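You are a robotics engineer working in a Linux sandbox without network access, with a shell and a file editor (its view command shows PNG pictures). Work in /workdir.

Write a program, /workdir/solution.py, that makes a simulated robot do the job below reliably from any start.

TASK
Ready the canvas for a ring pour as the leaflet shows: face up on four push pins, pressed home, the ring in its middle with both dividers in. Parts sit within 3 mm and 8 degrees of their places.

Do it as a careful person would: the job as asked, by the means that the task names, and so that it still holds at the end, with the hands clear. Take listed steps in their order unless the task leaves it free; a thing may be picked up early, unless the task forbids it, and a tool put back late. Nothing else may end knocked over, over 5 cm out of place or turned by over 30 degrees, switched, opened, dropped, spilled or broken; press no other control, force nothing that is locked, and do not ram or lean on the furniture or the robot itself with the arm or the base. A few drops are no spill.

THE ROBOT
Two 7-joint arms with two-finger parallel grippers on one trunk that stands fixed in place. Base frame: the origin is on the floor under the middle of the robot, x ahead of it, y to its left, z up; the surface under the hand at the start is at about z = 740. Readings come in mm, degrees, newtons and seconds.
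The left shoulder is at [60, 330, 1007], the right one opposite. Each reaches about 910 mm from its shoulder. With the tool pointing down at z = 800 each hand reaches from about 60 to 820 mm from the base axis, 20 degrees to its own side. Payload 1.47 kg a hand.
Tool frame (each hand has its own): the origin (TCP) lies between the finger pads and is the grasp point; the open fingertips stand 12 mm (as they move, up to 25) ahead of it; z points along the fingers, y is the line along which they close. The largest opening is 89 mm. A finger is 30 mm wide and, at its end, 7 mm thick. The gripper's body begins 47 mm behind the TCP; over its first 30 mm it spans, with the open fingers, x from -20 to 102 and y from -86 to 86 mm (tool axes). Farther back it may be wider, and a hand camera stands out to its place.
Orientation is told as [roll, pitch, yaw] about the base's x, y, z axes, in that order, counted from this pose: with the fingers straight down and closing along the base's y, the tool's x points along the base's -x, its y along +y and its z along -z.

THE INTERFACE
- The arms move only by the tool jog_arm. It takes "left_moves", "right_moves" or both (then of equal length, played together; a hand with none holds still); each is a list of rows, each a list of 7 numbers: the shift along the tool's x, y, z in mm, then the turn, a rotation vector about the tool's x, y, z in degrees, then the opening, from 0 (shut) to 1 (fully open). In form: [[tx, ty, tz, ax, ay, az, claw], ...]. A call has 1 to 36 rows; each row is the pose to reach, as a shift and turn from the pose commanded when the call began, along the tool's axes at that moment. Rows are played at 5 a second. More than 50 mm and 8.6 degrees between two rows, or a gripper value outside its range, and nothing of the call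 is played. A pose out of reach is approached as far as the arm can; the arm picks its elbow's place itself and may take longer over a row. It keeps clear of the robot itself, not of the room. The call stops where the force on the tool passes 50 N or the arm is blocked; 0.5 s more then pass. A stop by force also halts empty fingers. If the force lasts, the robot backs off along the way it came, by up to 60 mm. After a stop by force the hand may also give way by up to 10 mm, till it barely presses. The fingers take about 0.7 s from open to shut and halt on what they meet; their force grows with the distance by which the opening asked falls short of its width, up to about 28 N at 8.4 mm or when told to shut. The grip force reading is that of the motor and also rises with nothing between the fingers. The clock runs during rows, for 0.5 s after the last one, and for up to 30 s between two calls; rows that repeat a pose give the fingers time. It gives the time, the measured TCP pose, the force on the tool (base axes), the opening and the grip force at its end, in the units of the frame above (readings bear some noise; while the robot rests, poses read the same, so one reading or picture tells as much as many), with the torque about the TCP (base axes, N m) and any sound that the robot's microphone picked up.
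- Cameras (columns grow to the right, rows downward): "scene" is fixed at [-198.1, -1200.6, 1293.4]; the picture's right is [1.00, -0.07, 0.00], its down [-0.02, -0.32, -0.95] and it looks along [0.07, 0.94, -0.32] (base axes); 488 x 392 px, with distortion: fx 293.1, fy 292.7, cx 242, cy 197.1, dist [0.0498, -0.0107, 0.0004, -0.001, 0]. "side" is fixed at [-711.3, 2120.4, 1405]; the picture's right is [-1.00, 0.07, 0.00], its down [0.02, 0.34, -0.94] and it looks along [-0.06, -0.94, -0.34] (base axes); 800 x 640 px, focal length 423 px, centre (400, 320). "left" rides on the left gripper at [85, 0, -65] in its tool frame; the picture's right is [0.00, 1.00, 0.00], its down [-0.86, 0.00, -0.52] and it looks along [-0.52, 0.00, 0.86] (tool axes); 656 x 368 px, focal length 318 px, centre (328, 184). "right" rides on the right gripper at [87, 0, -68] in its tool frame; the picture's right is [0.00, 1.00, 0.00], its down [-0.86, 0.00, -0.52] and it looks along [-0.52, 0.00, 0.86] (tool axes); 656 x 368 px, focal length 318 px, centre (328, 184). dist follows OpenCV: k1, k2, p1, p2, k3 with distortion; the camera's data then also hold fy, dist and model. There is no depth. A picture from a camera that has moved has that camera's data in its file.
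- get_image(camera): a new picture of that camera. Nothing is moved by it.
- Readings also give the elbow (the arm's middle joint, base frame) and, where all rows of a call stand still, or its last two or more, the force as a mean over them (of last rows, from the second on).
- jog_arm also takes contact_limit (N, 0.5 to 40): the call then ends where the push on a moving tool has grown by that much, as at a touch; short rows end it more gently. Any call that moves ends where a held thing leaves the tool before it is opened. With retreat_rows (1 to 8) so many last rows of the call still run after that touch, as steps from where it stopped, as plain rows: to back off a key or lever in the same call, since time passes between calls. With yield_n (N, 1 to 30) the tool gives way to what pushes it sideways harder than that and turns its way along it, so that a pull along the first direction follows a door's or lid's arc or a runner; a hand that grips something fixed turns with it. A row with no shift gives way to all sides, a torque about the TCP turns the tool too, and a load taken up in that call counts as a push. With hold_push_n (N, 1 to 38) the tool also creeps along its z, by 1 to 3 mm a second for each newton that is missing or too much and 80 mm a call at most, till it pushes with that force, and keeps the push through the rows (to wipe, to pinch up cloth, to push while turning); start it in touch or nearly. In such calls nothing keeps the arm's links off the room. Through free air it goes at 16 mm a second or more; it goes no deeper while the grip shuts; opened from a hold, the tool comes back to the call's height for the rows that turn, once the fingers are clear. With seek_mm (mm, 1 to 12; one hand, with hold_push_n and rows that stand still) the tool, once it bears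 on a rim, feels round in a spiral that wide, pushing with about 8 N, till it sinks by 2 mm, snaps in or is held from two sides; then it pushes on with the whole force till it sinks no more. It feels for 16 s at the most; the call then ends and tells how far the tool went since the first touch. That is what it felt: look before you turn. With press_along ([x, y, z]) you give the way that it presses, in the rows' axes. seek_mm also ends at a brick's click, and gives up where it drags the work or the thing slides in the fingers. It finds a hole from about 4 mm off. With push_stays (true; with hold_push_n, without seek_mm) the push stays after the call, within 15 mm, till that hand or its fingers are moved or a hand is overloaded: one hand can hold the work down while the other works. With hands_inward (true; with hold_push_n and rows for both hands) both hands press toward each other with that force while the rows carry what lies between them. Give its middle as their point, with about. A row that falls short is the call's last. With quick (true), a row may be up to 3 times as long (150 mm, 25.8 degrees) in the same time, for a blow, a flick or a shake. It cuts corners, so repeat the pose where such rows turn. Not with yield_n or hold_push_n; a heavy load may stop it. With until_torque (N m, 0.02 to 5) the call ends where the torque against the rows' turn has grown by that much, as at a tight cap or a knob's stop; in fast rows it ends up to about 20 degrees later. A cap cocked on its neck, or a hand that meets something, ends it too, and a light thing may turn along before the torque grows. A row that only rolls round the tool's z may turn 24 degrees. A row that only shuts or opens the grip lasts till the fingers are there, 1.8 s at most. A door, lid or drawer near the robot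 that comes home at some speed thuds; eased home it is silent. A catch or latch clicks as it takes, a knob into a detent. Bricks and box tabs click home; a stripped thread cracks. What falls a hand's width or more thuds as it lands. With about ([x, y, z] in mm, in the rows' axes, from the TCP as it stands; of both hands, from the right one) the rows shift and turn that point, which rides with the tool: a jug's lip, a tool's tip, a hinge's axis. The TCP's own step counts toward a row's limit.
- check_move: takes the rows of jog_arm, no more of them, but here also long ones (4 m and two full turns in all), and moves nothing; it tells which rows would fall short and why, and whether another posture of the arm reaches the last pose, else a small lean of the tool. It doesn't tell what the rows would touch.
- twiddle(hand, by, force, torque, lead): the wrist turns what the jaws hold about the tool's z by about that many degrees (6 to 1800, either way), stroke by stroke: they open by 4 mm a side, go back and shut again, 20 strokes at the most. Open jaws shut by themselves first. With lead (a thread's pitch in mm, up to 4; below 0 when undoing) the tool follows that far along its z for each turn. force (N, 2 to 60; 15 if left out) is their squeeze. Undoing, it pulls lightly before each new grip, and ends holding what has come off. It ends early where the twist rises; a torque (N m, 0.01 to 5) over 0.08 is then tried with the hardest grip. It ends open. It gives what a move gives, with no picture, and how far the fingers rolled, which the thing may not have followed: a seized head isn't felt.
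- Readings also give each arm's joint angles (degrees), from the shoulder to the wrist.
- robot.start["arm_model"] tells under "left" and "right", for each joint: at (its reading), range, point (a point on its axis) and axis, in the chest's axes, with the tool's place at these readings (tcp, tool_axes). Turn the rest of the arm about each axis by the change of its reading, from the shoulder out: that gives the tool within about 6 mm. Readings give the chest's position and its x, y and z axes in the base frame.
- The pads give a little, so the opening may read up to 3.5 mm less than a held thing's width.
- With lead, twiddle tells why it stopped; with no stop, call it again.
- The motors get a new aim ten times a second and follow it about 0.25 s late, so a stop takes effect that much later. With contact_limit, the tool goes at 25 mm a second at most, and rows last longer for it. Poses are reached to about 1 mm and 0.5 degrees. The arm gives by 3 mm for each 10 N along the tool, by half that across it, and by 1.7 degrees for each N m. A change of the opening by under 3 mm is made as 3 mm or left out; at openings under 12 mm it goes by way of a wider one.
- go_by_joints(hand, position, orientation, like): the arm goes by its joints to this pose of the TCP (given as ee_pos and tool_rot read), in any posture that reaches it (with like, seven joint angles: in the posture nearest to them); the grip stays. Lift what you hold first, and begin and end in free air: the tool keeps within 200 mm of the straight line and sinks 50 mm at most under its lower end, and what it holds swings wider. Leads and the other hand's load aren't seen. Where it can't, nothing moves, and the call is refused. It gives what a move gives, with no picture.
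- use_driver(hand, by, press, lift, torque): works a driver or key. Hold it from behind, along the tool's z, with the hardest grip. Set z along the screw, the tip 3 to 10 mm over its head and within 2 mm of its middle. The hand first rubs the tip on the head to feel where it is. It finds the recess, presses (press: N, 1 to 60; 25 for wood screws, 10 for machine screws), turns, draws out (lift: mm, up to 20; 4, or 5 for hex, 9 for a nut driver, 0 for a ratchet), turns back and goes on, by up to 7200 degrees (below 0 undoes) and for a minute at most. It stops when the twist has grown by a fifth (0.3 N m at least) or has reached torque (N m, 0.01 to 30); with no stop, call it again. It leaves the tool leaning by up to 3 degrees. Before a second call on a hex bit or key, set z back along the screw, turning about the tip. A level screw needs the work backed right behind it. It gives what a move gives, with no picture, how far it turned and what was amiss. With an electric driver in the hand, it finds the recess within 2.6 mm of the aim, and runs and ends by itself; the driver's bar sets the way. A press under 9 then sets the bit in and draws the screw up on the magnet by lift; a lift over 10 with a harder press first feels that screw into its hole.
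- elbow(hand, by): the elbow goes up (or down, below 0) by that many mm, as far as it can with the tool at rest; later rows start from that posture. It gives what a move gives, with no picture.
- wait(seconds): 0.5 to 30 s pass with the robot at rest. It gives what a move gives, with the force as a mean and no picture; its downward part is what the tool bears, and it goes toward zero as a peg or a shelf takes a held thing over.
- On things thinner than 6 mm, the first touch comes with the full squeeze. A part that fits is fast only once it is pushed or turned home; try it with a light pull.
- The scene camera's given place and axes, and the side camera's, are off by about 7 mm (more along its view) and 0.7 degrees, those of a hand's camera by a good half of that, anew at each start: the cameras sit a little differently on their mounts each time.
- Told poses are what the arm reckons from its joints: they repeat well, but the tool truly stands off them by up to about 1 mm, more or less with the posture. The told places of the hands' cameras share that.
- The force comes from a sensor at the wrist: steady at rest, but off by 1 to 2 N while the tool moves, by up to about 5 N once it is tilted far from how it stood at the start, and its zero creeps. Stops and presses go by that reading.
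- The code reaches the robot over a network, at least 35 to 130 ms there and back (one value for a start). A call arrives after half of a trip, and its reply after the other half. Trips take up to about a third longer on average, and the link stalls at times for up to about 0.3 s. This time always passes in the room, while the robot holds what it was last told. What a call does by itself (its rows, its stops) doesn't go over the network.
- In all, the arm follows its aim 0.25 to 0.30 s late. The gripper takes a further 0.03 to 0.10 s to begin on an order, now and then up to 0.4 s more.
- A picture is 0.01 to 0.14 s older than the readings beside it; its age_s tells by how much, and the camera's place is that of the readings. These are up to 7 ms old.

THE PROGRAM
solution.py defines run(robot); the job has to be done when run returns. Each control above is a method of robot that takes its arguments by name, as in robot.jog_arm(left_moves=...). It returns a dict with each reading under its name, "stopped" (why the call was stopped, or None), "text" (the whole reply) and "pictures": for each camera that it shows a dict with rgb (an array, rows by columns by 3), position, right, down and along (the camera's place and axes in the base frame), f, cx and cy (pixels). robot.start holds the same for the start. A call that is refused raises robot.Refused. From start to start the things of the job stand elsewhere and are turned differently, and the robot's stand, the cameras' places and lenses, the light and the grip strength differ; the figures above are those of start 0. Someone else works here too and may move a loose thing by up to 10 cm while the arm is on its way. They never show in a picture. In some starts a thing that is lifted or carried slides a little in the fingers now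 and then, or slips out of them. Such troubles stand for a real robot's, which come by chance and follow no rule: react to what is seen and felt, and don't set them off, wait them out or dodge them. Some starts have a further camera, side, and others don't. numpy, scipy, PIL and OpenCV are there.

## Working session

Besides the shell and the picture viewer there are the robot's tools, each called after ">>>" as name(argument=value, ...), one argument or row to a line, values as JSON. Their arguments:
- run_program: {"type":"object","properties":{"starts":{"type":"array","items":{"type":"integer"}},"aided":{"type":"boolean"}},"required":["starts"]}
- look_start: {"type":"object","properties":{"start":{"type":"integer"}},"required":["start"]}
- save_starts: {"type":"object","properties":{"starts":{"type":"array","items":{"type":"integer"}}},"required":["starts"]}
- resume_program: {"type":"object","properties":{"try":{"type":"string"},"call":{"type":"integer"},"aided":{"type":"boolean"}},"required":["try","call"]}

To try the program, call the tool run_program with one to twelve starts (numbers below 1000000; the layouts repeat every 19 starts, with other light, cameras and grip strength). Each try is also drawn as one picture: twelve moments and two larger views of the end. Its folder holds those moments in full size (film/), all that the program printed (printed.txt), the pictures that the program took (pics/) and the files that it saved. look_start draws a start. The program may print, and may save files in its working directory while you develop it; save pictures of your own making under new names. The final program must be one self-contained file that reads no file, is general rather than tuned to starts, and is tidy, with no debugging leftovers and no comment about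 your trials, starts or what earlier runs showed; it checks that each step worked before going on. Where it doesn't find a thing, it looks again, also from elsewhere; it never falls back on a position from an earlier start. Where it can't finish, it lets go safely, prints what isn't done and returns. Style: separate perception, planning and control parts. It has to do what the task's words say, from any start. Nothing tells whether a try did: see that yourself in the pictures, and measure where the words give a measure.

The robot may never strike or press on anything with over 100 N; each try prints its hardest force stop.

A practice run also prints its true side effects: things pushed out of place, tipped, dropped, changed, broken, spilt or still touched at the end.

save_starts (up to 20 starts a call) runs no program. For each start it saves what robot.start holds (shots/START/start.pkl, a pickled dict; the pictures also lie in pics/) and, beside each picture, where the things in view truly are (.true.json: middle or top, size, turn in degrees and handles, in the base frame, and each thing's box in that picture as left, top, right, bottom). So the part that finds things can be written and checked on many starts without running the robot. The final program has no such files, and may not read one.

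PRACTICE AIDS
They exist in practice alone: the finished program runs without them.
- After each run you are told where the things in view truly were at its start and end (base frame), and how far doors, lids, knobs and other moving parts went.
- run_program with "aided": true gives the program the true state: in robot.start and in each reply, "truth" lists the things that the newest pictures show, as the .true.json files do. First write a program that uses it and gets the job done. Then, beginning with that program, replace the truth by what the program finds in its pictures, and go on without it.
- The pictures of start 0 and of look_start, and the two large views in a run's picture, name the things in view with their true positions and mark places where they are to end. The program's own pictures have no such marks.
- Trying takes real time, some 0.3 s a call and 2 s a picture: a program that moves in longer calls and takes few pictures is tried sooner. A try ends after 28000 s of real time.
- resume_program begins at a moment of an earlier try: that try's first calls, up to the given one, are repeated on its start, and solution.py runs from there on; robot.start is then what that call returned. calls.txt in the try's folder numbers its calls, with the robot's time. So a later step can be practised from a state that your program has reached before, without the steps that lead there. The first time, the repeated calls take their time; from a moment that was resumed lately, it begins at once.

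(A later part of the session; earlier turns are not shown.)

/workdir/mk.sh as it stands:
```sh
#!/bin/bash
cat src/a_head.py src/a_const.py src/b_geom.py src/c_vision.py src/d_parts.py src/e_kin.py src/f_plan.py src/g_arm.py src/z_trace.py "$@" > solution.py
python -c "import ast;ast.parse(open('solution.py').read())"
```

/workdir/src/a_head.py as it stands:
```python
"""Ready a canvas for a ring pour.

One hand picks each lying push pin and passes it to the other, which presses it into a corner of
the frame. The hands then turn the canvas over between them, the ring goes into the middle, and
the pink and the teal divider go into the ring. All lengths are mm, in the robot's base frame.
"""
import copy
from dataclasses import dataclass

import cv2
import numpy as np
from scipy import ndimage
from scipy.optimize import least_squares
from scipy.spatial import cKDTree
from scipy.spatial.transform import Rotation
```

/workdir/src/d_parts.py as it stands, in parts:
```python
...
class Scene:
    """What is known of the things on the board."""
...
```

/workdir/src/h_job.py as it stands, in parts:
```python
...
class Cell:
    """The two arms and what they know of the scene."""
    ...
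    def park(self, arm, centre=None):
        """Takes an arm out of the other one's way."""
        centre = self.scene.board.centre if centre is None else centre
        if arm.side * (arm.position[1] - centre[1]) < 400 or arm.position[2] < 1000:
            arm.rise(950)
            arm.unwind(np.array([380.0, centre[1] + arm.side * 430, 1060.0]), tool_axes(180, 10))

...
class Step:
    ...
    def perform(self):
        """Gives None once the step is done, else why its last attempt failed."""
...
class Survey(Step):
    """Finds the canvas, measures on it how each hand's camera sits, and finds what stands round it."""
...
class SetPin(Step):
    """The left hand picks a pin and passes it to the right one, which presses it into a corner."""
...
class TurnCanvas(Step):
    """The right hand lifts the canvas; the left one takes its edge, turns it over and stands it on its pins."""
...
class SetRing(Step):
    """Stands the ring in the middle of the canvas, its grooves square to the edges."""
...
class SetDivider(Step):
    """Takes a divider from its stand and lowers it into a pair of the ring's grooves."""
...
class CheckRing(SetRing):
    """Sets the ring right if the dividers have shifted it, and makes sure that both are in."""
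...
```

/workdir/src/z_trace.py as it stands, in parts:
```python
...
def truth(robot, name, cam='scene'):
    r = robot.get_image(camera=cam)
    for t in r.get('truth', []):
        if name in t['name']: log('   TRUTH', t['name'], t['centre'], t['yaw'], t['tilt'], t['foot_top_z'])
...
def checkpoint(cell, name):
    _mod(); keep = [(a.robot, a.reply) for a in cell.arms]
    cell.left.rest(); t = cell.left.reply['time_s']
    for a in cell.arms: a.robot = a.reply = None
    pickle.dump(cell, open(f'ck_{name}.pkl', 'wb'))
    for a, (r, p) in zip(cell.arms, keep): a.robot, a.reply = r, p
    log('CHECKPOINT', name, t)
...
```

```bash
cd /workdir && cat src/f_plan.py src/g_arm.py src/z_trace.py
```

```text
# ======================================================================================
# Planning: views and grips
# ======================================================================================

def finger_reach(opening):
    """How far the fingertips stand ahead of the TCP."""
    return float(np.interp(opening, *FINGER_REACH))


def gripper_boxes(opening):
    """The gripper as boxes in the tool frame, each by two opposite corners; the fingers come first."""
    inner, tip = opening / 2, finger_reach(opening)
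    finger = np.array([[[-PAD_HALF, inner, tip - 38], [PAD_HALF, inner + 7, tip]],
                       [[-8, inner, tip - 50], [8, inner + 12, tip - 9]],
                       [[-16, inner, -47], [16, inner + 30, tip - 35]],
                       [[-20, inner, -75], [20, min(inner + 51, 86), -28]]])
    rest = [[[-37, -52, -220], [37, 52, -47]], [[20, -25, -110], [110, 25, -55]]]
    return np.concatenate([finger, np.sort(finger * [1, -1, 1], axis=1), rest])


def box_corners(pose, boxes):
    return [pose[0] + np.stack(np.meshgrid(*box.T), -1).reshape(-1, 3) @ pose[1].T for box in boxes]


def clearance(pose, opening, points):
    """The least distance between the gripper and the points."""
    local = (points - pose[0]) @ pose[1]
    local = local[np.abs(local).max(1) < 260][:, None]
    boxes = gripper_boxes(opening)
    outside = np.maximum(np.maximum(boxes[:, 0] - local, local - boxes[:, 1]), 0)
    return float(np.linalg.norm(outside, axis=-1).min(initial=100.0))


def camera_pose(target, distance, axes):
    """The tool pose at which the hand's camera looks straight at the target."""
    return np.asarray(target) - axes @ (CAMERA_PLACE + distance * CAMERA_SIGHT), axes


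def plan_views(kinematics, scene, target, distance, pitch, count=2):
    """Poses from which to look at a place from well apart directions."""
    points, options = scene.obstacles(), []
    for yaw in range(0, 360, 30):
        for lean, farther in ((pitch, 0), (pitch - 15, 15), (pitch - 15, 70)):
            pose = camera_pose(target, distance + farther, tool_axes(yaw, lean))
            room = kinematics.room(*pose)
            if room > 6 and clearance(pose, FULL_OPENING, points) > 12:
                options.append((min(room, 25) - farther / 3 - abs(yaw - 180) / 30, yaw, pose))
                break
    chosen = []
    for _, yaw, pose in sorted(options, key=lambda option: -option[0]):
        if len(chosen) < count and all(abs(wrap(yaw - other)) >= 90 for other, _ in chosen):
            chosen.append((yaw, pose))
    if len(chosen) < count:
        raise Miss("there is no room to look")
    return [pose for _, pose in chosen]


@dataclass
class Grip:
    """A grip from above: where the hand goes with what opening, and the width that it then meets."""

    pose: tuple
    opening: float
    width: float
    cost: float = 0.0


def best_grip(grips, kinematics, points, least=1.5):
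    """The cheapest of the grips that keep clear of the points and are in reach, or None."""
    rated = []
    for grip in grips:
        clear = min(clearance(grip.pose, opening, points) for opening in (grip.opening, grip.width))
        if clear >= least:
            rated.append((grip.cost - min(clear, 5.0), grip))
    for _, grip in sorted(rated, key=lambda entry: entry[0]):
        if kinematics.room(*grip.pose) > 6:
            return grip
    return None


def grip_height(pin, opening):
    """The TCP's height at which the fingertips stay just above what the pin lies on."""
    return min(hull[:, 2].min() for hull in pin.hulls()[3:]) + 2.0 + finger_reach(opening)


def passing_grips(pin):
    """Grips on the wide flange that leave the head standing out, on the side away from the camera."""
    if abs(pin.axis[2] - 0.08) > 0.15:
        return []
    way = level(pin.axis)
    return [Grip((at_height(pin.centre + (PAD_HALF - inside) * way, grip_height(pin, 2 * PIN_RADIUS)), frame(-EZ, way)),
                 opening, 2 * PIN_RADIUS, 0.4 * abs(inside - 5) + 0.2 * (30 - opening))
            for inside in (5.0, 7.0, 9.0) for opening in (30.0, 27.0, 24.0)]


def shifting_grips(pin):
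    """Any grips by which a pin can be taken out of a tight spot: by its sides, or from tip to head."""
    if abs(pin.axis[2]) > 0.8:
        height = pin.middle[2] - 4 + finger_reach(2 * PIN_RADIUS)
        return [Grip((at_height(pin.centre, height), tool_axes(yaw)), 30.0, 2 * PIN_RADIUS) for yaw in range(0, 360, 30)]
    grips, height, length = [], grip_height(pin, 2 * PIN_RADIUS), PIN_TIP - PIN_HEAD
    for way in (level(pin.axis), -level(pin.axis)):
        for skew in (0, -15, 15):
            axes = frame(-EZ, turn(EZ, skew) @ way)
            grips += [Grip((at_height(pin.along(along), height), axes), opening, 2 * PIN_RADIUS,
                           0.1 * abs(along + 6) + 0.1 * abs(skew) + 0.2 * (32 - opening))
                      for along in (-28, -22, -12, -6, 0, 6, 11) for opening in (32.0, 28.0, 24.0 + abs(skew) / 4)]
        across = np.cross(EZ, way)
        grips += [Grip((at_height(pin.along((PIN_TIP + PIN_HEAD) / 2) + aside * across, height), frame(-EZ, across)),
                       length + spare, length, 3.0 + 0.1 * abs(aside) + 0.2 * (10 - spare))
                  for aside in (-11, -8, 0, 8, 11) for spare in (10.0, 5.0)]
    return grips


def free_places(scene, near, points):
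    """Places on the board, the best first: well clear of the points and near the given place."""
    places = scene.board.top(BOARD_HALF - 45)
    places = places[np.unique(np.round(places / 30), axis=0, return_index=True)[1]]
    distances = cKDTree(points[:, :2]).query(places[:, :2])[0]
    distances[[scene.canvas.within(place, CANVAS_HALF) for place in places]] = 0
    return places[np.argsort(0.03 * gap(places, near) - np.minimum(distances, 50))][:20]


def laying_pose(arm, picker, scene):
    """A pose in which the arm's pin lies on the board, ready for the picker's passing grip. Gives it and the place."""
    points, along = scene.obstacles(), arm.load.axis
    corners = np.concatenate(box_corners(Arm.HOME, gripper_boxes(arm.width)))
    for place in free_places(scene, scene.board.point(30, 230 * arm.side), points):
        for way in (-90, -45, 0, 45):
            if abs(along[2]) > 0.7:
                axes = tool_axes(way + 180, -45)
            else:
                axes = tool_axes(way + 180 + bearing(along))
            surface = arm.load.surface() @ axes.T
            lowest = min(surface[:, 2].min(), (corners @ axes.T)[:, 2].min())
            pose = at_height(place - surface.mean(0), place[2] - lowest), axes
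            if (clearance(pose, arm.width + 14, points) > 10 and arm.kinematics.room(*pose) > 10
                    and best_grip(passing_grips(Pin.lying(place, way, BOARD_Z)), picker.kinematics, points, least=10)):
                return pose, place + PIN_RADIUS * EZ
    raise Miss("there is no room to lay a pin down")


# ======================================================================================
# Planning: turning the canvas over
# ======================================================================================

LIFTED_TILT, LANDING_TILT, LEAVING_PITCH = 15.0, 12.0, 42.0
LIFTED_HEIGHT = 40.0
EDGE_DEPTH = 20.0    # how far the fingers reach over the canvas's edge


def bar_grips(canvas):
    """Grips across the right bar of the face-down canvas."""
    width = CANVAS_HALF - WELL_HALF
    return [Grip((at_height(canvas.point(along, width / 2 - CANVAS_HALF), BOARD_Z + 4.5 + finger_reach(width)),
                  tool_axes(canvas.yaw + 180)), opening, width, 0.3 * abs(along) + 0.2 * (48 - opening))
            for along in (0, -12, 12, -24, 24) for opening in (48.0, 42.0, 36.0)]


def turning_pose(place, tilt, roll, height):
    """The canvas's middle and axes, left edge raised by tilt and rolled, its lowest corner that high over place."""
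    axes = place.axes @ turn(EX, tilt) @ turn(EY, roll)
    box = [[-CANVAS_HALF, -CANVAS_HALF, -CANVAS_HEIGHT / 2], [CANVAS_HALF, CANVAS_HALF, CANVAS_HEIGHT / 2 + PIN_LENGTH]]
    return place.point(0, 0, height - box_corners((0.0, axes), np.array([box]))[0][:, 2].min()), axes


def turning_path(place):
    """The canvas's poses as it is turned over. It hangs steeply while on edge, so that it can't twist in the grip."""
    shares = (1 - np.cos(np.linspace(0, np.pi, 72))) / 2
    return [turning_pose(place, LIFTED_TILT + (LANDING_TILT - LIFTED_TILT) * share + 55 * np.sin(np.pi * share),
                         180 * share, np.interp(share, (0, 0.15, 1), (LIFTED_HEIGHT, 20, 12))) for share in shares]


def edge_grip(slab):
    """The pose for taking the left edge of the lifted canvas by its two faces."""
    position = slab.world([0, CANVAS_HALF - EDGE_DEPTH + finger_reach(CANVAS_HEIGHT), 0])
    return position, slab.axes @ frame(-EY, EX)


def lowering_poses(place):
    """Poses and openings with which the lower finger lets the held edge down while the far pins stand."""
    poses, span = [], CANVAS_HALF + HOLE_HALF + PIN_PROFILE[0, 1]
    for share in np.linspace(0, 1, 19):
        tilt, opening = LANDING_TILT * (1 - share), CANVAS_HEIGHT + 6 + 27 * share
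        edge = place.point(0, CANVAS_HALF - span, 3 * share) + place.axes @ turn(EX, tilt) @ [0, span, PIN_LENGTH]
        hand = place.axes @ turn(EX, LANDING_TILT + (LEAVING_PITCH - LANDING_TILT) * share)
        poses.append((edge + hand @ [0, finger_reach(opening) - EDGE_DEPTH, opening / 2], hand @ frame(-EY, -EX), opening))
    return poses


def canvas_place(scene):
    """A free place for the face-up canvas, as near as may be to its first one."""
    points = scene.obstacles(but=[scene.canvas])
    places = [Square(scene.home.point(x, y), scene.home.yaw) for x in range(-60, 21, 10) for y in range(-50, 21, 10)]
    return max(places, key=lambda place: min(np.abs(place.local(points)[:, :2]).max(1).min() - CANVAS_HALF, 12)
               - 0.1 * gap(place.centre, scene.home.centre))


# ======================================================================================
# Planning: ring and dividers
# ======================================================================================

def ring_grips(ring):
    """Grips round the outside of the ring."""
    width = 2 * RING_RADIUS
    return [Grip((ring.centre + (finger_reach(width) - depth) * EZ, tool_axes(yaw)), opening, width,
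                 0.01 * abs(yaw - 200) + 0.2 * (74 - opening) + 0.2 * (24 - depth))
            for yaw in range(60, 340, 15) for opening in (74.0, 68.0, 64.0) for depth in (24.0, 14.0)]


def easiest(arm, poses):
    """The one of the tool poses that leaves the joints most room and needs least turning."""
    return max(poses, key=lambda pose: min(arm.kinematics.room(*pose), 40)
               - 0.1 * np.linalg.norm(rotvec(pose[1] @ arm.axes.T)))


def divider_grips(plate):
    """Grips on a divider's top edge; the teal one's is off its middle, where the pink one will cross it."""
    aside = 0.0 if plate.name == "pink" else PAD_HALF + 4.0
    way = plate.axes[:, 0] * np.sign(plate.axes[0, 0])
    pose = plate.centre + aside * way + (finger_reach(DIVIDER_THICKNESS) - 11.5) * EZ, frame(-EZ, way)
    return [Grip(pose, opening, DIVIDER_THICKNESS, 0.1 * (22 - opening)) for opening in (22.0, 14.0)]


# ======================================================================================
# Control: an arm
# ======================================================================================

class Arm:
    """One arm: moves to poses given in the base frame, and keeps its latest readings."""

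    MAX_ROWS = 36
    HOME = (np.zeros(3), np.eye(3))

    def __init__(self, robot, name):
        self.robot, self.name = robot, name
        self.side = 1.0 if name == "left" else -1.0
        self.kinematics = Kinematics(robot.start, name)
        self.reply = robot.start
        self.other = None            # the other arm
        self.mount = Mount()
        self.offset = np.zeros(3)    # where this arm reckons things to be, less where they are
        self.load = None             # the part in the fingers, in the tool frame
        self.gripped = 0.0           # its width
        self.opening = min(self.width, FULL_OPENING)
        self.aim = self.pose         # the pose last commanded
        self.snapped = False         # whether a snap has been heard

    def reading(self, key):
        return np.array(self.reply[f"{self.name}_{key}"], float)

    @property
    def position(self):
        return self.reading("ee_pos") - self.offset

    @property
    def axes(self):
        roll, pitch, yaw = self.reading("tool_rot")
        return tool_axes(yaw, pitch, roll)

    @property
    def pose(self):
        return self.position, self.axes

    @property
    def joints(self):
        return self.reading("joint angles")

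    @property
    def force(self):
        return self.reading("ft_force")

    @property
    def width(self):
        return float(self.reading("grip_width"))

    @property
    def holds(self):
        return self.load is not None and self.width > 0.5 * self.gripped

    @property
    def held(self):
        return self.load.carried(self.HOME, self.pose)

    def take(self, part):
        self.load, self.gripped = part.carried(self.pose, self.HOME), self.width

    def correct(self, error):
        """Takes into account that the arm reckons things to be further by that much than they are."""
        self.offset, self.aim = self.offset + error, (self.aim[0] - error, self.aim[1])

    def pose_for(self, centre, axes):
        """The tool pose that gives the held part this pose."""
        tool = axes @ self.load.axes.T
        return centre - tool @ self.load.centre, tool

    def steered(self, position, axes):
        """The aim that brings the tool to a pose, given how it lags behind its present aim."""
        return position + self.aim[0] - self.position, self.aim[1] @ self.axes.T @ axes

    def listen(self, reply):
        self.reply = reply
        self.snapped |= "snap" in reply["text"].partition("heard")[2]

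    def play(self, poses, **options):
        """Runs through poses, one a row; a third entry of a pose is its opening. Tells if it was stopped."""
        while poses:
            origin, axes = self.aim
            rows = []
            for pose in poses[:self.MAX_ROWS]:
                spin = rotvec(axes.T @ pose[1])
                if np.linalg.norm(spin) > 150:
                    break
                if len(pose) > 2:
                    self.opening = pose[2]
                claw = float(np.clip(self.opening / FULL_OPENING, 0, 1))
                rows.append([float(v) for v in (*(axes.T @ (pose[0] - origin)), *spin, claw)])
            self.listen(self.robot.jog_arm(**{f"{self.name}_moves": rows}, **options))
            trace(self, rows, options)
            if self.reply["stopped"]:
                self.aim = (self.position, axes) if "contact_limit" in options else self.pose
                return True
            self.aim, poses = tuple(poses[len(rows) - 1][:2]), poses[len(rows):]
        return False

    def follow(self, poses):
        """Runs through poses in free air."""
        if self.play(poses):
            raise Miss(f"the {self.name} hand was stopped on its way")
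        if np.linalg.norm(self.position - self.aim[0]) > 12 or np.linalg.norm(rotvec(self.axes.T @ self.aim[1])) > 5:
            self.aim = self.pose
            raise Miss(f"the {self.name} hand didn't reach its aim")

    def route(self, position, axes, speed, spin):
        """The rows to a pose, turning the wrist the way round that its range allows."""
        goal = (np.asarray(position, float), axes)
        swing, twist = swing_and_twist(self.aim[1], axes)
        laps = 0
        if abs(twist) > 5 and min(gap(self.other.position, end) for end in (self.aim[0], goal[0])) > 280:
            short, long = (abs(self.kinematics.follow(path_between(self.aim, goal, 12, n), self.joints)[0][6])
                           for n in (0, -np.sign(twist)))
            laps = -np.sign(twist) if short > 160 and long < short else 0
        angle = np.hypot(np.linalg.norm(swing), twist + 360 * laps)
        seconds = max(np.linalg.norm(goal[0] - self.aim[0]) / speed, angle / spin)
        return path_between(self.aim, goal, max(1, int(np.ceil(seconds * 5))), laps, ease=True)

    def move(self, position, axes=None, opening=None, speed=145.0, spin=25.0):
        """A move through free air; speed in mm/s, spin in degrees/s."""
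        if opening is not None:
            self.opening = opening
        self.follow(self.route(position, self.aim[1] if axes is None else axes, speed, spin))

    def shift(self, by, **options):
        self.move(self.aim[0] + by, **options)

    def rise(self, z=TRAVEL_Z, speed=100.0):
        if self.aim[0][2] < z - 1:
            self.move(at_height(self.aim[0], z), speed=speed)

    def travel(self, position, axes, height=TRAVEL_Z, **options):
        """Goes up to a safe height, across, and down to a pose."""
        self.rise(height)
        if position[2] < height - 3:
            self.move(at_height(position, height), axes, **options)
        self.move(position, axes, **options)

    def approach(self, position, axes, way, stages=(14.0, 6.0, 0.0)):
        """Comes up to a pose along a direction in stages, each of which makes good the last one's error."""
        for distance in stages:
            self.move(*self.steered(position - distance * way, axes), speed=60.0)

    def touch(self, by, limit, speed=10.0):
        """Goes along a shift until the push has grown by limit. Tells whether it touched."""
        count = max(1, int(np.ceil(np.linalg.norm(by) / speed * 5)))
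        return self.play(path_between(self.aim, (self.aim[0] + by, self.aim[1]), count), contact_limit=limit)

    def descend(self, grip, height):
        """Lowers the open fingers to a grip, feeling their way for the last of that height."""
        position, axes = grip.pose
        self.opening = grip.opening
        self.approach(position + height * EZ, axes, -EZ, (8.0, 0.0))
        self.touch(position - self.position, 4.0, speed=15.0)
        if self.position[2] > position[2] + 5:
            raise Miss("a finger came down on something")

    def bear_down(self, position, axes, step):
        """One step down, which keeps the tool over a pose although the arm gives sideways under load."""
        aim, aim_axes = self.steered(position, axes)
        aim = at_height(0.2 * self.aim[0] + 0.8 * aim, self.aim[0][2] - step)
        if self.position[2] - self.aim[0][2] > 2.0:
            aim += 0.25 * step * level(self.kinematics.points[0] - position)
        if self.play([(aim, path_between(self.aim, (aim, aim_axes), 4)[2][1])] * 2):
            raise Miss(f"the {self.name} hand was stopped as it pushed")

    def unload(self):
        """Takes the push off the tool, which stays where it is."""
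        self.play(path_between(self.aim, self.pose, 6))

    def grip(self, opening):
        """Opens or shuts the fingers, and gives their width."""
        self.opening = opening
        self.play([self.aim] * 4)
        return self.width

    def grips(self, width):
        return max(width - 5.0, width / 2) < self.width < width + 2.0

    def close_on(self, part, width, name):
        """Shuts the fingers on a part, which they push into their middle."""
        self.grip(0.0)
        if not self.grips(width):
            raise Miss(f"the fingers missed {name}")
        closing = self.axes[:, 1]
        self.take(part.placed(part.centre - closing * ((part.middle - self.position) @ closing)))

    def release(self, opening):
        self.load = None
        self.grip(opening)

    def rest(self, seconds=0.5):
        """Waits, and gives the mean force on the tool."""
        self.listen(self.robot.wait(seconds=seconds))
        trace(self, [], {"rest": seconds})
        return self.force

    def unwind(self, position, axes):
        """Goes to a high pose in the elbow-up posture, whatever posture the arm has now."""
        like = self.kinematics.natural(position, axes)
        if like is None or np.abs(self.kinematics.follow(path_between(self.aim, (position, axes), 12), self.joints)[0] - like).max() < 35:
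            return self.move(position, axes)
        self.rise(position[2] - 60)
        angles = Rotation.from_matrix(axes @ TOOL_DOWN).as_euler("xyz", degrees=True)
        try:
            self.reply = self.robot.go_by_joints(hand=self.name, position=(position + self.offset).tolist(),
                                                 orientation=angles.tolist(), like=like.tolist())
            trace(self, [], {"unwind": np.round(like)})
            self.aim = self.pose
        except self.robot.Refused as why:
            log("refused", why)
        self.move(position, axes)

    def view(self):
        """A picture from the hand's camera, once the arm has come to rest."""
        self.rest()
        picture = self.robot.get_image(camera=self.name)["pictures"][self.name]
        return View(picture, self.mount, self.offset, box_corners(self.pose, gripper_boxes(self.width)[[0, 1, 2, 4, 5, 6]]))

    def look(self, position, axes):
        self.move(position, axes)
        return self.view()


import pickle, sys, types
np.set_printoptions(suppress=True, linewidth=200, precision=2)
_T = open('trace.txt', 'w')
def log(*a):
    print(*a, file=_T, flush=True)
def trace(arm, rows, options):
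    r = arm.reply
    extra = [l for l in r['text'].split('\n') if not l.startswith(('left', 'right', 'chest', 'time_s'))]
    log(f"  [{r['time_s']:.1f}] {arm.name[0]} n{len(rows)} {options or ''} at", r[arm.name + '_ee_pos'], r[arm.name + '_tool_rot'], 'F', r[arm.name + '_ft_force'], 'T', r[arm.name + '_wrist_torque'],
          'w', r[arm.name + '_grip_width'], r[arm.name + '_grasp_force'], 'q', [int(v) for v in r[arm.name + '_joint angles']], 'lag', arm.position-arm.aim[0] if not rows else '', ' | '.join(extra))
def truth(robot, name, cam='scene'):
    r = robot.get_image(camera=cam)
    for t in r.get('truth', []):
        if name in t['name']: log('   TRUTH', t['name'], t['centre'], t['yaw'], t['tilt'], t['foot_top_z'])
def _mod():
    m = types.ModuleType(Cell.__module__); m.__dict__.update(Cell.__init__.__globals__); sys.modules[Cell.__module__] = m
def checkpoint(cell, name):
    _mod(); keep = [(a.robot, a.reply) for a in cell.arms]
    cell.left.rest(); t = cell.left.reply['time_s']
    for a in cell.arms: a.robot = a.reply = None
    pickle.dump(cell, open(f'ck_{name}.pkl', 'wb'))
    for a, (r, p) in zip(cell.arms, keep): a.robot, a.reply = r, p
    log('CHECKPOINT', name, t)
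def restore(robot, path):
    _mod(); cell = pickle.load(open(path, 'rb'))
    for a in cell.arms: a.robot, a.reply = robot, robot.start
    cell.left.other, cell.right.other = cell.right, cell.left
    cell.scene.__dict__.setdefault('fitted', [])
    pickle.dump([(a.offset,a.mount.error,a.mount.gains) for a in cell.arms]+[cell.scene.canvas.centre,cell.scene.canvas.yaw],open('cal.pkl','wb'))
    return cell
```

```bash
cd /workdir && sed -n 1,330p src/h_job.py
```

```text
# ======================================================================================
# Control: both arms, and looking with them
# ======================================================================================

class Cell:
    """The two arms and what they know of the scene."""

    def __init__(self, robot):
        self.left, self.right = self.arms = Arm(robot, "left"), Arm(robot, "right")
        self.left.other, self.right.other = self.right, self.left
        self.scene = None

    def park(self, arm, centre=None):
        """Takes an arm out of the other one's way."""
        centre = self.scene.board.centre if centre is None else centre
        if arm.side * (arm.position[1] - centre[1]) < 400 or arm.position[2] < 1000:
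            arm.rise(950)
            arm.unwind(np.array([380.0, centre[1] + arm.side * 430, 1060.0]), tool_axes(180, 10))

    def overview(self, arm, centre, aside):
        """A picture from straight above a place to the arm's own side of centre."""
        arm.rise(950)
        arm.opening = FULL_OPENING
        arm.unwind(*camera_pose([max(centre[0] + 20, 440), centre[1] + arm.side * aside, BOARD_Z], 430, tool_axes(180, 31)))
        return arm.view()

    def overviews(self, arm, asides=(170, 290, 50, -120)):
        """Pictures of the board from above, from one place after another."""
        self.park(arm.other)
        for aside in asides:
            yield self.overview(arm, self.scene.board.centre, aside)

    def close_views(self, arm, target, distance, pitch):
        self.park(arm.other)
        arm.rise(950 if self.scene.face_up else TRAVEL_Z)
        arm.opening = FULL_OPENING
        return [arm.look(*pose) for pose in plan_views(arm.kinematics, self.scene, target, distance, pitch)]

    def track_frame(self, views):
        """Brings the place of the face-down canvas up to date. Tells whether the views show it."""
        scene = self.scene
        square, share = fit_square(views, scene.canvas, frame_edges, (10, 4, 3))
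        if share < 0.2:
            score, rough = spot_frame(views[0])
            if score < 0.65:
                return False
            rough.yaw = scene.canvas.yaw + wrap(rough.yaw - scene.canvas.yaw, 90)
            square, share = fit_square(views, rough, frame_edges, (10, 4, 3))
        log("frame", square.centre, square.yaw, share)
        if share >= 0.2:
            scene.canvas = square
        return share >= 0.2

    def find_canvas(self):
        """Finds the canvas, whichever way up it lies."""
        scene = self.scene
        for view in self.overviews(self.right, (0, 120, -100)):
            for face_up, spot, edges in ((False, spot_frame, frame_edges), (True, spot_face, face_edges)):
                score, rough = spot(view)
                square, share = fit_square([view], rough, edges, (8, 4, 3))
                log("canvas", face_up, score, square.centre, square.yaw, share)
                if score > 0.65 and share > 0.5:
                    scene.canvas, scene.face_up = square, face_up
                    return
        raise Miss("the canvas wasn't found lying flat")

    def track_ring(self, views):
        """Brings the ring's place and turn up to date."""
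        ring = self.scene.ring.triangulate(views, 8, firm=(2, *Ring.UPRIGHT))
        contrast, turned = ring.with_grooves(views)
        log("ring", ring.centre, round(ring.support, 2), "grooves", round(contrast, 2), bearing(turned.axes[:, 0]))
        if ring.support < 0.35:
            raise Miss("the ring is no longer where it was seen")
        self.scene.ring = Ring.standing(ring.centre, ring.centre[2] - RING_HEIGHT, bearing(turned.axes[:, 0]))

    def inspect(self):
        """Measures the face-up canvas and the ring on it, and sees which dividers are in."""
        scene, arm = self.scene, self.right
        self.park(self.left)
        arm.rise(950)
        arm.opening = FULL_OPENING
        views = [arm.look(*camera_pose(scene.canvas.point(0, 0, 20), distance, tool_axes(yaw, pitch)))
                 for distance, yaw, pitch in ((250, 180, 31), (230, 130, 0))]
        canvas, share = fit_square(views, scene.canvas, face_edges, (8, 4, 3))
        log("face", canvas.centre, canvas.yaw, share)
        if share < 0.5:
            raise Miss("the canvas is no longer where it was seen")
        scene.canvas = canvas
        self.track_ring(views)
        scene.fitted = [name for name in DIVIDER_TURNS if scene.divider_seat(name).is_shown(views)]

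    def confirm(self, arm, part, name):
        """A last look at a part from just above it, before the fingers go down."""
        score, seen = part.match(arm.view(), 12)
        log("last look", score, seen.centre - part.centre)
        if score < 0.45 or np.linalg.norm(seen.centre - part.centre) > 4.0:
            raise Miss(f"{name} has been moved")

    def measure_held(self, arm, views):
        """Measures anew how a part sits in the fingers, in which it may have slid or turned."""
        part = arm.held
        best = part.triangulate(views, 8)
        for angle in (-12, 12, -25, 25, -40, 40):
            if best.support > 0.6:
                break
            spin = turn(arm.axes[:, 1], angle)
            turned = part.placed(part.middle + spin @ (part.centre - part.middle), spin @ part.axes)
            best = max(best, turned.triangulate(views, 14), key=lambda fit: fit.support)
        old = arm.load
        if best.support < 0.35:
            log("held? ", best.support)
            raise Miss(f"what the {arm.name} hand holds wasn't seen")
        arm.take(best)
        log("held", arm.name, arm.load.centre, arm.load.axes[:, 2], "change", arm.load.centre - old.centre, rotvec(arm.load.axes @ old.axes.T), round(best.support, 2))

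    def free_hand(self, arm):
        """Opens a hand that holds nothing any longer, and draws it back."""
        arm.unload()
        arm.release(min(arm.width + 12, FULL_OPENING) if arm.opening < arm.width - 1 else arm.width)
        if arm.position[2] < 950:
            arm.shift(-45 * arm.axes[:, 2], speed=60.0)


# ======================================================================================
# Control: the steps of the job
# ======================================================================================

class Step:
    """A step of the job, which is tried anew after a miss."""

    ATTEMPTS = 5
    what = ""

    def __init__(self, cell):
        self.cell, self.left, self.right = cell, cell.left, cell.right

    @property
    def scene(self):
        return self.cell.scene

    def attempt(self):
        raise NotImplementedError

    def set_down(self, arm):
        """Puts what a hand holds in a safe place."""
        raise NotImplementedError

    def recover(self):
        """Leaves both hands empty and clear of the things."""
        for arm in sorted(self.cell.arms, key=lambda arm: arm.holds):
            try:
                if arm.holds:
                    self.cell.park(arm.other)
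                    self.set_down(arm)
                else:
                    self.cell.free_hand(arm)
            except Miss as miss:
                log("MISS in recovery", miss)
                continue

    def perform(self):
        """Gives None once the step is done, else why its last attempt failed."""
        for _ in range(self.ATTEMPTS):
            try:
                if any(arm.load is not None for arm in self.cell.arms):
                    self.recover()
                return self.attempt()
            except Miss as miss:
                reason = str(miss)
                log("MISS", miss); print("MISS", self.left.reply["time_s"], self.right.reply["time_s"], miss)
                self.recover()
        return reason


class Survey(Step):
    """Finds the canvas, measures on it how each hand's camera sits, and finds what stands round it."""

    ATTEMPTS = 3
    what = "finding the things"

    def find_canvas(self):
        for aside in (200, 300, 120):
            views = [self.cell.overview(arm, (420, 0), aside) for arm in self.cell.arms]
            score, rough = max((spot_frame(view) for view in views), key=lambda match: match[0])
            if score > 0.65:
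                return rough
        raise Miss("the canvas wasn't found")

    def calibrate(self, rough):
        """Makes both arms and their cameras agree on where the canvas is, and gives it."""
        arms, pictures, own = self.cell.arms, [], []
        for arm in arms:
            self.cell.park(arm.other, rough.centre)
            views = [arm.look(*camera_pose(rough.centre, 280, tool_axes(yaw * arm.side, pitch, roll * arm.side)))
                     for yaw, pitch, roll in ((40, 10, 0), (100, 0, 0), (180, 28, 0), (270, 10, 0), (180, 20, 25))]
            square, share = fit_square(views, rough, frame_edges, (9, 4, 3), [arm.mount], (1, 1, 1, 1))
            log("calibrated", arm.name, square.centre, square.yaw, share, arm.mount.error)
            if share < 0.7:
                raise Miss("the canvas couldn't be measured")
            arm.mount.gains = white_balance(views, square)
            pictures.append(views)
            own.append(square)
        canvas = Square(at_height((own[0].centre + own[1].centre) / 2, rough.centre[2]), (own[0].yaw + own[1].yaw) / 2)
        if gap(own[0].centre, own[1].centre) > 6:
            raise Miss("the canvas has been moved")
        for arm, views in zip(arms, pictures):
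            square, share = fit_square(views, canvas, frame_edges, (6, 3), [arm.mount], (1, 1, 1, 0))
            log("calibrated", arm.name, square.centre, square.yaw, share, arm.mount.error)
            arm.correct(square.centre - canvas.centre)
        return canvas

    def attempt(self):
        cell = self.cell
        for arm in cell.arms:
            arm.rise(1100)
        canvas = self.calibrate(self.find_canvas())
        pickle.dump([(a.offset,a.mount.error,a.mount.gains) for a in cell.arms]+[canvas.centre,canvas.yaw],open('cal.pkl','wb')) # DEBUG
        cell.park(self.right, canvas.centre)
        for aside in (230, 130, 330):
            view = cell.overview(self.left, canvas.centre, aside)
            score, block = spot_block(view)
            if score > 0.8:
                break
        else:
            raise Miss("the board's block wasn't found")
        cell.scene = scene = Scene(canvas, fit_square([view], block, block_edges)[0])
        log("block", score, scene.block.centre, scene.block.yaw)
        for view in cell.overviews(self.right):
            scene.ring = scene.ring or spot_ring(view, scene.board, BOARD_HALF)
            for name in DIVIDER_TURNS:
                plate = scene.dividers.get(name) or spot_divider(view, name, scene.board)
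                if plate:
                    log(name, plate.centre, plate.support)
                    scene.dividers[name] = plate
            if scene.ring and len(scene.dividers) == 2:
                break
        scene.stands = [Square(at_height(plate.centre, BOARD_Z + STAND_HEIGHT), bearing(plate.axes[:, 0]))
                        for plate in scene.dividers.values()]


class SetPin(Step):
    """The left hand picks a pin and passes it to the right one, which presses it into a corner."""

    ATTEMPTS = 6

    def __init__(self, cell, corner):
        super().__init__(cell)
        self.corner = corner
        self.what = f"the pin at the {'far' if corner[0] > 0 else 'near'} {'left' if corner[1] > 0 else 'right'} corner"

    def attempt(self):
        if self.corner not in self.scene.filled:
            self.fetch()
            self.hand_over()
            self.insert()

    def find(self):
        """The loose pin that lies most freely, measured from close by."""
        scene = self.scene
        for view in self.cell.overviews(self.left):
            self.cell.track_frame([view])
            spots = spot_pins(view, scene)
            if spots:
                break
        else:
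            raise Miss("no loose pin was found")
        log("spots", spots)
        scene.loose = []
        fixed = cKDTree(scene.obstacles()[:, :2])
        return self.study(max(spots, key=lambda a: min([fixed.query(a[:2])[0], 40]
                                                       + [gap(a, b) - 12 for b in spots if b is not a])))

    def study(self, spot):
        """Measures the pin at a place, and with it its neighbours and the block."""
        scene = self.scene
        views = self.cell.close_views(self.left, spot, 190, 15)
        near = sorted((place for place in spot_pins(views[0], scene) if gap(place, spot) < 75), key=lambda p: gap(p, spot))
        scene.loose = [measure_loose_pin(views, place, scene.floor(place)) for place in near]
        for pin in scene.loose: log("pin", pin.centre, pin.axis, round(pin.support, 2))
        if not near or scene.loose[0].support < 0.4:
            raise Miss("a pin is no longer where it was seen")
        block, share = fit_square(views, scene.block, block_edges, (5, 3))
        log("block", block.centre, block.yaw, share)
        if share > 0.4:
            scene.block = block
        return scene.loose[0]

    def pick(self, pin, grip):
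        """Takes a pin in the left hand, after a last look from just above it."""
        arm = self.left
        position, axes = grip.pose
        arm.travel(position + 40 * EZ, axes, opening=45.0)
        self.cell.confirm(arm, pin, "a pin")
        arm.descend(grip, 22.0)
        arm.grip(0.0)
        if not arm.grips(grip.width) and not arm.grips(2 * PIN_PROFILE[0, 1]):
            raise Miss("the fingers missed a pin")
        arm.take(pin.placed(pin.centre - axes[:, 1] * ((pin.middle - arm.position) @ axes[:, 1]) * (grip.width < 25)))
        self.scene.loose.remove(pin)

    def set_down(self, arm):
        """Lays the held pin on a free part of the board, and gives the place."""
        (position, axes), place = laying_pose(arm, self.left, self.scene)
        arm.travel(position + 10 * EZ, axes)
        arm.touch(-14 * EZ, 3.0)
        arm.shift(0.5 * EZ)
        arm.release(arm.width + 14)
        arm.rise()
        return place

    def fetch(self):
        """Brings a pin into the left hand, head free; one in a tight spot is first laid elsewhere."""
        arm, pin = self.left, self.find()
        for _ in range(3):
            points = self.scene.obstacles(but=[pin])
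            grip = best_grip(passing_grips(pin), arm.kinematics, points)
            if grip:
                log("passing grip", grip.opening, grip.cost)
                return self.pick(pin, grip)
            grip = best_grip(shifting_grips(pin), arm.kinematics, points, least=0.3)
            if grip is None:
                break
            log("shifting grip", grip.opening, grip.width, grip.cost, (grip.pose[0] - pin.centre) @ pin.axes)
            self.pick(pin, grip)
            pin = self.study(self.set_down(arm))
        raise Miss("there is no room to grip a pin")

    def hand_over(self):
        """The right hand takes the pin by its head, low over the hollow of the frame."""
        giver, taker = self.left, self.right
```

```bash
cd /workdir && sed -n 331,650p src/h_job.py
```

```text
        slant, under = unit([0, 1, -1]), unit([0, -1, -1])
        giver.take(Pin(giver.held.centre, frame(giver.held.axis, giver.axes[:, 2])))
        giver.travel(*giver.pose_for(self.scene.canvas.point(0, 0, 75), frame(slant, under)), height=860)
        ahead = finger_reach(2 * PIN_RADIUS)
        taker.travel(giver.held.along(PIN_HEAD - ahead - 25), frame(slant, under), height=930, opening=32.0)
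        self.cell.measure_held(giver, [giver.view(), taker.view()])
        pin = giver.held
        axes = frame(pin.axis, under)
        pads = np.concatenate(box_corners(giver.pose, gripper_boxes(giver.width)[[0, 4]]))
        depth = min(13.0, ((pads - pin.along(PIN_HEAD)) @ pin.axis).min() - 1.5)
        log("depth", depth)
        if depth < 5.0 or pin.axis @ slant < 0.8:
            raise Miss("the pin has slid in the fingers")
        taker.approach(pin.along(PIN_HEAD - ahead - 3), axes, pin.axis, (12.0, 5.0, 0.0))
        taker.touch(pin.along(PIN_HEAD - ahead + depth) - taker.position, 4.0, speed=15.0)
        taker.grip(0.0)
        if not taker.grips(2 * PIN_PROFILE[0, 1]):
            raise Miss("the right hand missed the pin's head")
        taker.take(Pin(pin.centre, frame(pin.axis, under)))
        giver.release(36.0)
        giver.shift(-50 * giver.axes[:, 2], speed=80.0)

    def over_hole(self, height, aside=(0, 0)):
        """The right hand's pose that has the pin upright, with its tip that high over the hole."""
        return self.right.pose_for(self.scene.hole(self.corner) + [*aside, height + PIN_TIP], frame(-EZ, -EY))

    def measure(self):
        """Measures the frame and the held pin with both cameras. Gives the gap under the pin's flange."""
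        arm, hole = self.right, self.scene.hole(self.corner)
        views = [arm.view(), self.left.view()]
        if not self.cell.track_frame(views) or gap(hole, self.scene.hole(self.corner)) > 15:
            raise Miss("the canvas has been moved")
        self.cell.measure_held(arm, views)
        arm.take(Pin(arm.held.centre, frame(arm.held.axis, arm.axes[:, 0])))
        return arm.held.along(PIN_SEAT)[2] - hole[2]

    def press(self, pose):
        """Pushes the pin straight down. Tells whether it went home."""
        arm, surface = self.right, self.scene.canvas.centre[2]
        arm.snapped, zero = False, arm.force[2]
        for _ in range(26):
            arm.bear_down(*pose, 1.8)
            push, depth = arm.force[2] - zero, surface - arm.held.along(PIN_TIP)[2]
            if arm.snapped or push > 32 or (push > 9 and depth < 2):
                break
        log("pressed", push, depth, arm.snapped)
        arm.unload()
        return arm.snapped or (depth > 8 and self.measure() < 1.5)

    def insert(self):
        """Brings the needle into the hole under both cameras' eyes, and presses the pin home."""
        scene, arm, watcher = self.scene, self.right, self.left
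        watcher.travel(*camera_pose(scene.hole(self.corner) + 25 * EZ, 215, tool_axes(-90, -38)), opening=FULL_OPENING)
        arm.travel(*self.over_hole(14), height=845)
        for aside in ((0, 0), (0, 0), (1.5, 0), (-1.5, 0), (0, 1.5), (0, -1.5)):
            self.measure()
            if arm.load.axis[2] < 0.85:
                raise Miss("the pin has turned in the fingers")
            arm.approach(*self.over_hole(2.5, aside), -EZ, (7.0, 3.0, 0.0))
            log("tip off", arm.held.along(PIN_TIP) - scene.hole(self.corner))
            if self.press(self.over_hole(0, aside)):
                break
            arm.shift(28 * EZ, speed=30.0)
        else:
            raise Miss("the pin didn't go home")
        scene.filled.append(self.corner)
        arm.release(32.0)
        arm.shift(45 * EZ, speed=60.0)


class TurnCanvas(Step):
    """The right hand lifts the canvas; the left one takes its edge, turns it over and stands it on its pins."""

    what = "turning the canvas face up"

    def lift(self, place):
        scene, arm = self.scene, self.right
        grip = best_grip(bar_grips(scene.canvas), arm.kinematics, scene.obstacles(but=[scene.canvas]))
        if grip is None:
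            raise Miss("there is no room to grip the canvas")
        arm.travel(grip.pose[0] + 50 * EZ, grip.pose[1], opening=FULL_OPENING)
        seen = scene.canvas
        if not self.cell.track_frame([arm.view()]) or gap(seen.point(0, -HOLE_HALF), scene.canvas.point(0, -HOLE_HALF)) > 4:
            raise Miss("the canvas has been moved")
        arm.descend(grip, 22.0)
        arm.grip(0.0)
        if not arm.grips(grip.width):
            raise Miss("the fingers missed the frame")
        arm.take(Body(seen.point(0, 0, -CANVAS_HEIGHT / 2), seen.axes))
        arm.shift(40 * EZ, speed=40.0)
        arm.move(*arm.pose_for(*turning_path(place)[0]), speed=40.0, spin=12.0)

    def hand_over(self):
        giver, taker = self.right, self.left
        position, axes = edge_grip(giver.held)
        taker.travel(position - 50 * axes[:, 2], axes, height=1000, opening=56.0)
        if taker.touch(50 * axes[:, 2], 5.0, speed=25.0):
            raise Miss("a finger met the canvas's edge")
        taker.grip(0.0)
        if not taker.grips(CANVAS_HEIGHT):
            raise Miss("the left hand missed the canvas's edge")
        taker.take(giver.held)
        giver.release(44.0)
        giver.shift(-60 * giver.axes[:, 2], speed=60.0)
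        self.cell.park(giver)

    def stand(self, place):
        arm, poses = self.left, lowering_poses(place)
        position, axes, opening = poses[0]
        arm.move(position, axes, speed=15.0)
        arm.release(opening)
        arm.follow(poses[1:])
        arm.shift(14 * place.axes[:, 1], speed=15.0)
        arm.shift(-60 * arm.axes[:, 2], speed=50.0)

    def set_down(self, arm):
        place = canvas_place(self.scene)
        if arm is self.right:
            arm.move(*arm.pose_for(*turning_pose(place, 0, 0, 25)), speed=40.0, spin=12.0)
            arm.touch(-32 * EZ, 4.0, speed=15.0)
            self.cell.free_hand(arm)
        else:
            self.stand(place)

    def attempt(self):
        self.cell.find_canvas()
        if not self.scene.face_up:
            place = canvas_place(self.scene)
            self.lift(place)
            self.hand_over()
            self.left.follow([self.left.pose_for(*pose) for pose in turning_path(place)])
            self.stand(place)
            self.cell.find_canvas()
        if not self.scene.face_up:
            raise Miss("the canvas lies face down")


class SetRing(Step):
    """Stands the ring in the middle of the canvas, its grooves square to the edges."""

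    what = "standing the ring in the canvas's middle"

    def find(self):
        """Finds the canvas and the ring, which may stand on it or beside it."""
        scene = self.scene
        self.cell.find_canvas()
        for view in self.cell.overviews(self.right):
            ring = spot_ring(view, scene.canvas, CANVAS_HALF - 15) or spot_ring(view, scene.board, BOARD_HALF + 10)
            if ring:
                break
        else:
            raise Miss("the ring wasn't found")
        scene.ring = ring
        if scene.canvas.within(ring.centre, CANVAS_HALF):
            self.cell.inspect()
        else:
            self.cell.track_ring(self.cell.close_views(self.right, ring.centre, 190, 25))

    def pick(self):
        scene, arm, ring = self.scene, self.right, self.scene.ring
        grip = best_grip(ring_grips(ring), arm.kinematics, scene.obstacles(but=[ring]))
        if grip is None:
            raise Miss("there is no room to grip the ring")
        arm.travel(grip.pose[0] + 60 * EZ, grip.pose[1], height=950, opening=FULL_OPENING)
        self.cell.confirm(arm, ring, "the ring")
        arm.descend(grip, 36.0)
        arm.close_on(ring, grip.width, "the ring")
        scene.ring = None

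    def set_down(self, arm):
        """Carries the ring to the middle; one that is on the canvas already is barely lifted."""
        canvas, ring = self.scene.canvas, arm.held
        near = canvas.within(ring.centre, CANVAS_HALF)
        nearest = bearing(ring.axes[:, 0]) + wrap(canvas.yaw - bearing(ring.axes[:, 0]), 90)
        position, axes = easiest(arm, [arm.pose_for(canvas.point(0, 0, RING_HEIGHT), turn(EZ, nearest + angle))
                                       for angle in ((0,) if near else (0, 90, 180, 270))])
        if not near:
            arm.travel(position + 12 * EZ, axes, height=position[2] + 35, speed=80.0)
        arm.rise(position[2] + 4, speed=20.0)
        arm.approach(position + 3 * EZ, axes, -EZ, (1.0, 0.5, 0.0))
        arm.touch(-14 * EZ, 2.0)
        self.scene.ring = arm.held
        arm.release(2 * RING_RADIUS + 12)
        arm.shift(55 * EZ, speed=60.0)

    def centre(self, tolerance):
        """Sets the ring anew until it is no further than tolerance from its place."""
        if self.scene.ring is None or not self.scene.canvas.within(self.scene.ring.centre, CANVAS_HALF):
            self.find()
        for allowed in (tolerance, tolerance, 2.0, 2.3):
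            if self.scene.ring_is_centred(allowed):
                return
            self.pick()
            self.set_down(self.right)
            self.cell.inspect()
        if not self.scene.ring_is_centred(2.6):
            raise Miss("the ring didn't come to stand in the middle")

    def recover(self):
        super().recover()
        self.scene.ring = None

    def attempt(self):
        self.centre(1.3)


class SetDivider(Step):
    """Takes a divider from its stand and lowers it into a pair of the ring's grooves."""

    def __init__(self, cell, name):
        super().__init__(cell)
        self.name, self.what = name, f"putting the {name} divider in"
        self.stood = None

    def find(self):
        scene, arm = self.scene, self.right
        views = self.cell.overviews(arm, (110, 330, 0))
        plate = next(filter(None, (spot_divider(view, self.name, scene.board) for view in views)), None)
        if plate is None:
            raise Miss(f"the {self.name} divider wasn't found")
        views = [arm.look(*camera_pose(plate.centre, 210, tool_axes(yaw, 0))) for yaw in (130, 230)]
        scene.dividers[self.name] = plate = plate.triangulate(views, 10)
        log("plate", plate.centre, plate.axes[:, 0], plate.axes[:, 2], plate.support)
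        if plate.support < 0.4:
            raise Miss(f"the {self.name} divider couldn't be measured")
        return plate

    def pick(self, plate):
        scene, arm = self.scene, self.right
        grip = best_grip(divider_grips(plate), arm.kinematics, scene.obstacles(but=[plate]))
        if grip is None:
            raise Miss("there is no room to grip a divider")
        arm.travel(grip.pose[0] + 35 * EZ, grip.pose[1], height=930, opening=grip.opening)
        arm.descend(grip, 18.0)
        self.stood = Divider(self.name, plate.centre, frame(arm.axes[:, 2], arm.axes[:, 0]))
        arm.close_on(self.stood, grip.width, f"the {self.name} divider")
        del scene.dividers[self.name]
        arm.shift(25 * EZ, speed=25.0)

    def set_down(self, arm):
        """Puts the divider back into its stand."""
        position, axes = arm.pose_for(self.stood.centre, self.stood.axes)
        arm.rise(935, speed=30.0)
        arm.travel(position + 30 * EZ, axes, height=935)
        arm.approach(position + 20 * EZ, axes, -EZ, (4.0, 0.0))
        arm.touch(-22 * EZ, 3.0)
        arm.release(16.0)
        arm.rise(930)
        self.scene.dividers[self.name] = self.stood

    def over_ring(self, height, name=None, aside=0.0):
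        """The right hand's pose that has the divider that high over its seat, or over that of the one named."""
        seat = self.scene.divider_seat(name or self.name)
        return self.right.pose_for(seat.world([aside, 0, -height]), seat.axes)

    def measure(self):
        """Shows the divider's face to the left camera, just above the ring, and measures both."""
        arm, watcher = self.right, self.left
        position, axes = self.over_ring(DIVIDER_HEIGHT + 10, "teal")
        arm.travel(position, axes, height=position[2], speed=100.0)
        watcher.travel(*camera_pose(self.scene.ring.centre + 30 * EZ, 235, tool_axes(-90, -38)), height=950, opening=FULL_OPENING)
        views = [arm.view(), watcher.view()]
        self.cell.measure_held(arm, views)
        self.cell.track_ring(views)

    def lower(self, aside):
        """Lowers the divider into the grooves by feel. Tells whether it came down on the canvas."""
        arm, seat = self.right, self.scene.divider_seat(self.name)
        arm.move(*self.over_ring(DIVIDER_HEIGHT + 10, aside=aside))
        first = RING_HEIGHT + 2 if self.name == "pink" else RING_HEIGHT + DIVIDER_HEIGHT / 4 + 1
        arm.approach(*self.over_ring(first, aside=aside), -EZ, (7.0, 3.0, 0.0))
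        log("off", (arm.held.world([0, 0, 60]) - seat.centre) @ seat.axes, rotvec(arm.held.axes @ seat.axes.T))
        for height in (RING_HEIGHT + 2, 36, 24, 12, -2):
            position, axes = arm.steered(*self.over_ring(height, aside=aside))
            if arm.touch(position - arm.aim[0], 3.0, speed=15.0) and arm.touch(position - arm.aim[0], 4.0):
                break
        short = arm.held.centre[2] - seat.centre[2]
        log("short", short)
        return short < 5.0

    def attempt(self):
        scene, arm = self.scene, self.right
        SetRing(self.cell).centre(2.6)
        if self.name in scene.fitted:
            return
        self.pick(self.find())
        for aside in (0.0, 0.0, 1.5, -1.5):
            self.measure()
            if self.lower(aside):
                break
            arm.rise(935, speed=30.0)
        else:
            raise Miss(f"the {self.name} divider didn't go into its grooves")
        arm.release(16.0)
        arm.shift(40 * EZ, speed=60.0)
        self.cell.inspect()
        if self.name not in scene.fitted:
            raise Miss(f"the {self.name} divider wasn't seen in its grooves")

    def recover(self):
        super().recover()
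        self.scene.ring = None


class CheckRing(SetRing):
    """Sets the ring right if the dividers have shifted it, and makes sure that both are in."""

    what = "checking the ring and its dividers"

    def attempt(self):
        self.centre(1.8)
        if len(self.scene.fitted) < 2:
            raise Miss("a divider isn't in its grooves")
```

```bash
cd /workdir && python - <<'E'
import json,glob
f=glob.glob('shots/0/pics/*scene*.true.json')[0]
print(open(f).read()[:1500])
E
cat > x1.py <<'E'
def run(robot):
    cell=Cell(robot)
    steps=[Survey(cell)]+[SetPin(cell,c) for c in Scene.CORNERS]+[TurnCanvas(cell),SetRing(cell),SetDivider(cell,"pink"),SetDivider(cell,"teal"),CheckRing(cell)]
    for k,step in enumerate(steps):
        if k: checkpoint(cell,k)
        why=step.perform()
        if why: print('not done',step.what,why); break
    else: checkpoint(cell,len(steps))
    for a in cell.arms: cell.park(a)
    truth(robot,'')
E
python - <<'E'
import re
s=open('/workdir/src/z_trace.py').read()
s=s.replace("if name in t['name']:","if name in t['name'] and 'mailer' not in t['name']:")
open('/workdir/src/z_trace.py','w').write(s)
E
./mk.sh src/h_job.py x1.py
```

```text
{"time_s": 0.0, "things": [{"name": "primed canvas", "centre": [422.0, -10.0, 755.0], "size": [203.0, 203.0, 18.0], "yaw": -90.0, "tilt": 0, "foot_top_z": [746.0, 764.0], "box": [334, 209, 400, 232]}, {"name": "pouring ring", "centre": [287.0, -213.0, 769.0], "size": [58.0, 58.0, 46.0], "yaw": 61.0, "tilt": 0, "foot_top_z": [746.0, 792.0], "box": [345, 230, 363, 248]}, {"name": "pink divider", "centre": [463.0, -200.0, 776.0], "size": [51.0, 2.0, 60.0], "yaw": 0.0, "tilt": 0, "foot_top_z": [746.0, 806.0], "box": [391, 227, 406, 237]}, {"name": "teal divider", "centre": [463.0, -270.0, 776.0], "size":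 [51.0, 2.0, 60.0], "yaw": 0.0, "tilt": 0, "foot_top_z": [746.0, 806.0], "box": [402, 235, 417, 246]}, {"name": "push pin", "centre": [330.0, 211.0, 755.0], "size": [19.0, 19.0, 32.0], "yaw": -171.0, "tilt": 94, "foot_top_z": [743.0, 767.0]}, {"name": "push pin", "centre": [494.0, 264.0, 755.0], "size": [19.0, 19.0, 32.0], "yaw": 45.0, "tilt": 94, "foot_top_z": [743.0, 767.0]}, {"name": "push pin", "centre": [484.0, 211.0, 755.0], "size": [19.0, 19.0, 32.0], "yaw": -32.0, "tilt": 94, "foot_top_z": [743.0, 767.0]}, {"name": "push pin", "centre": [390.0, 345.0, 755.0], "size": [19.0, 19.0, 32.0], "yaw": 27.0, "tilt": 94, "foot_top_z": [743.0, 767.0]}, {"name": "canvas work board", "centre": [400.0, -10.0, 751.0], "size": [760.0, 335.0, 22.0], "yaw": -90.0, "tilt": 0, "foot_top_z": [740.0, 762.0], "box": [321, 195, 461, 273]}, {"name": "leaflet", "centre": [697.0, 4.0, 873.0], "size"
```

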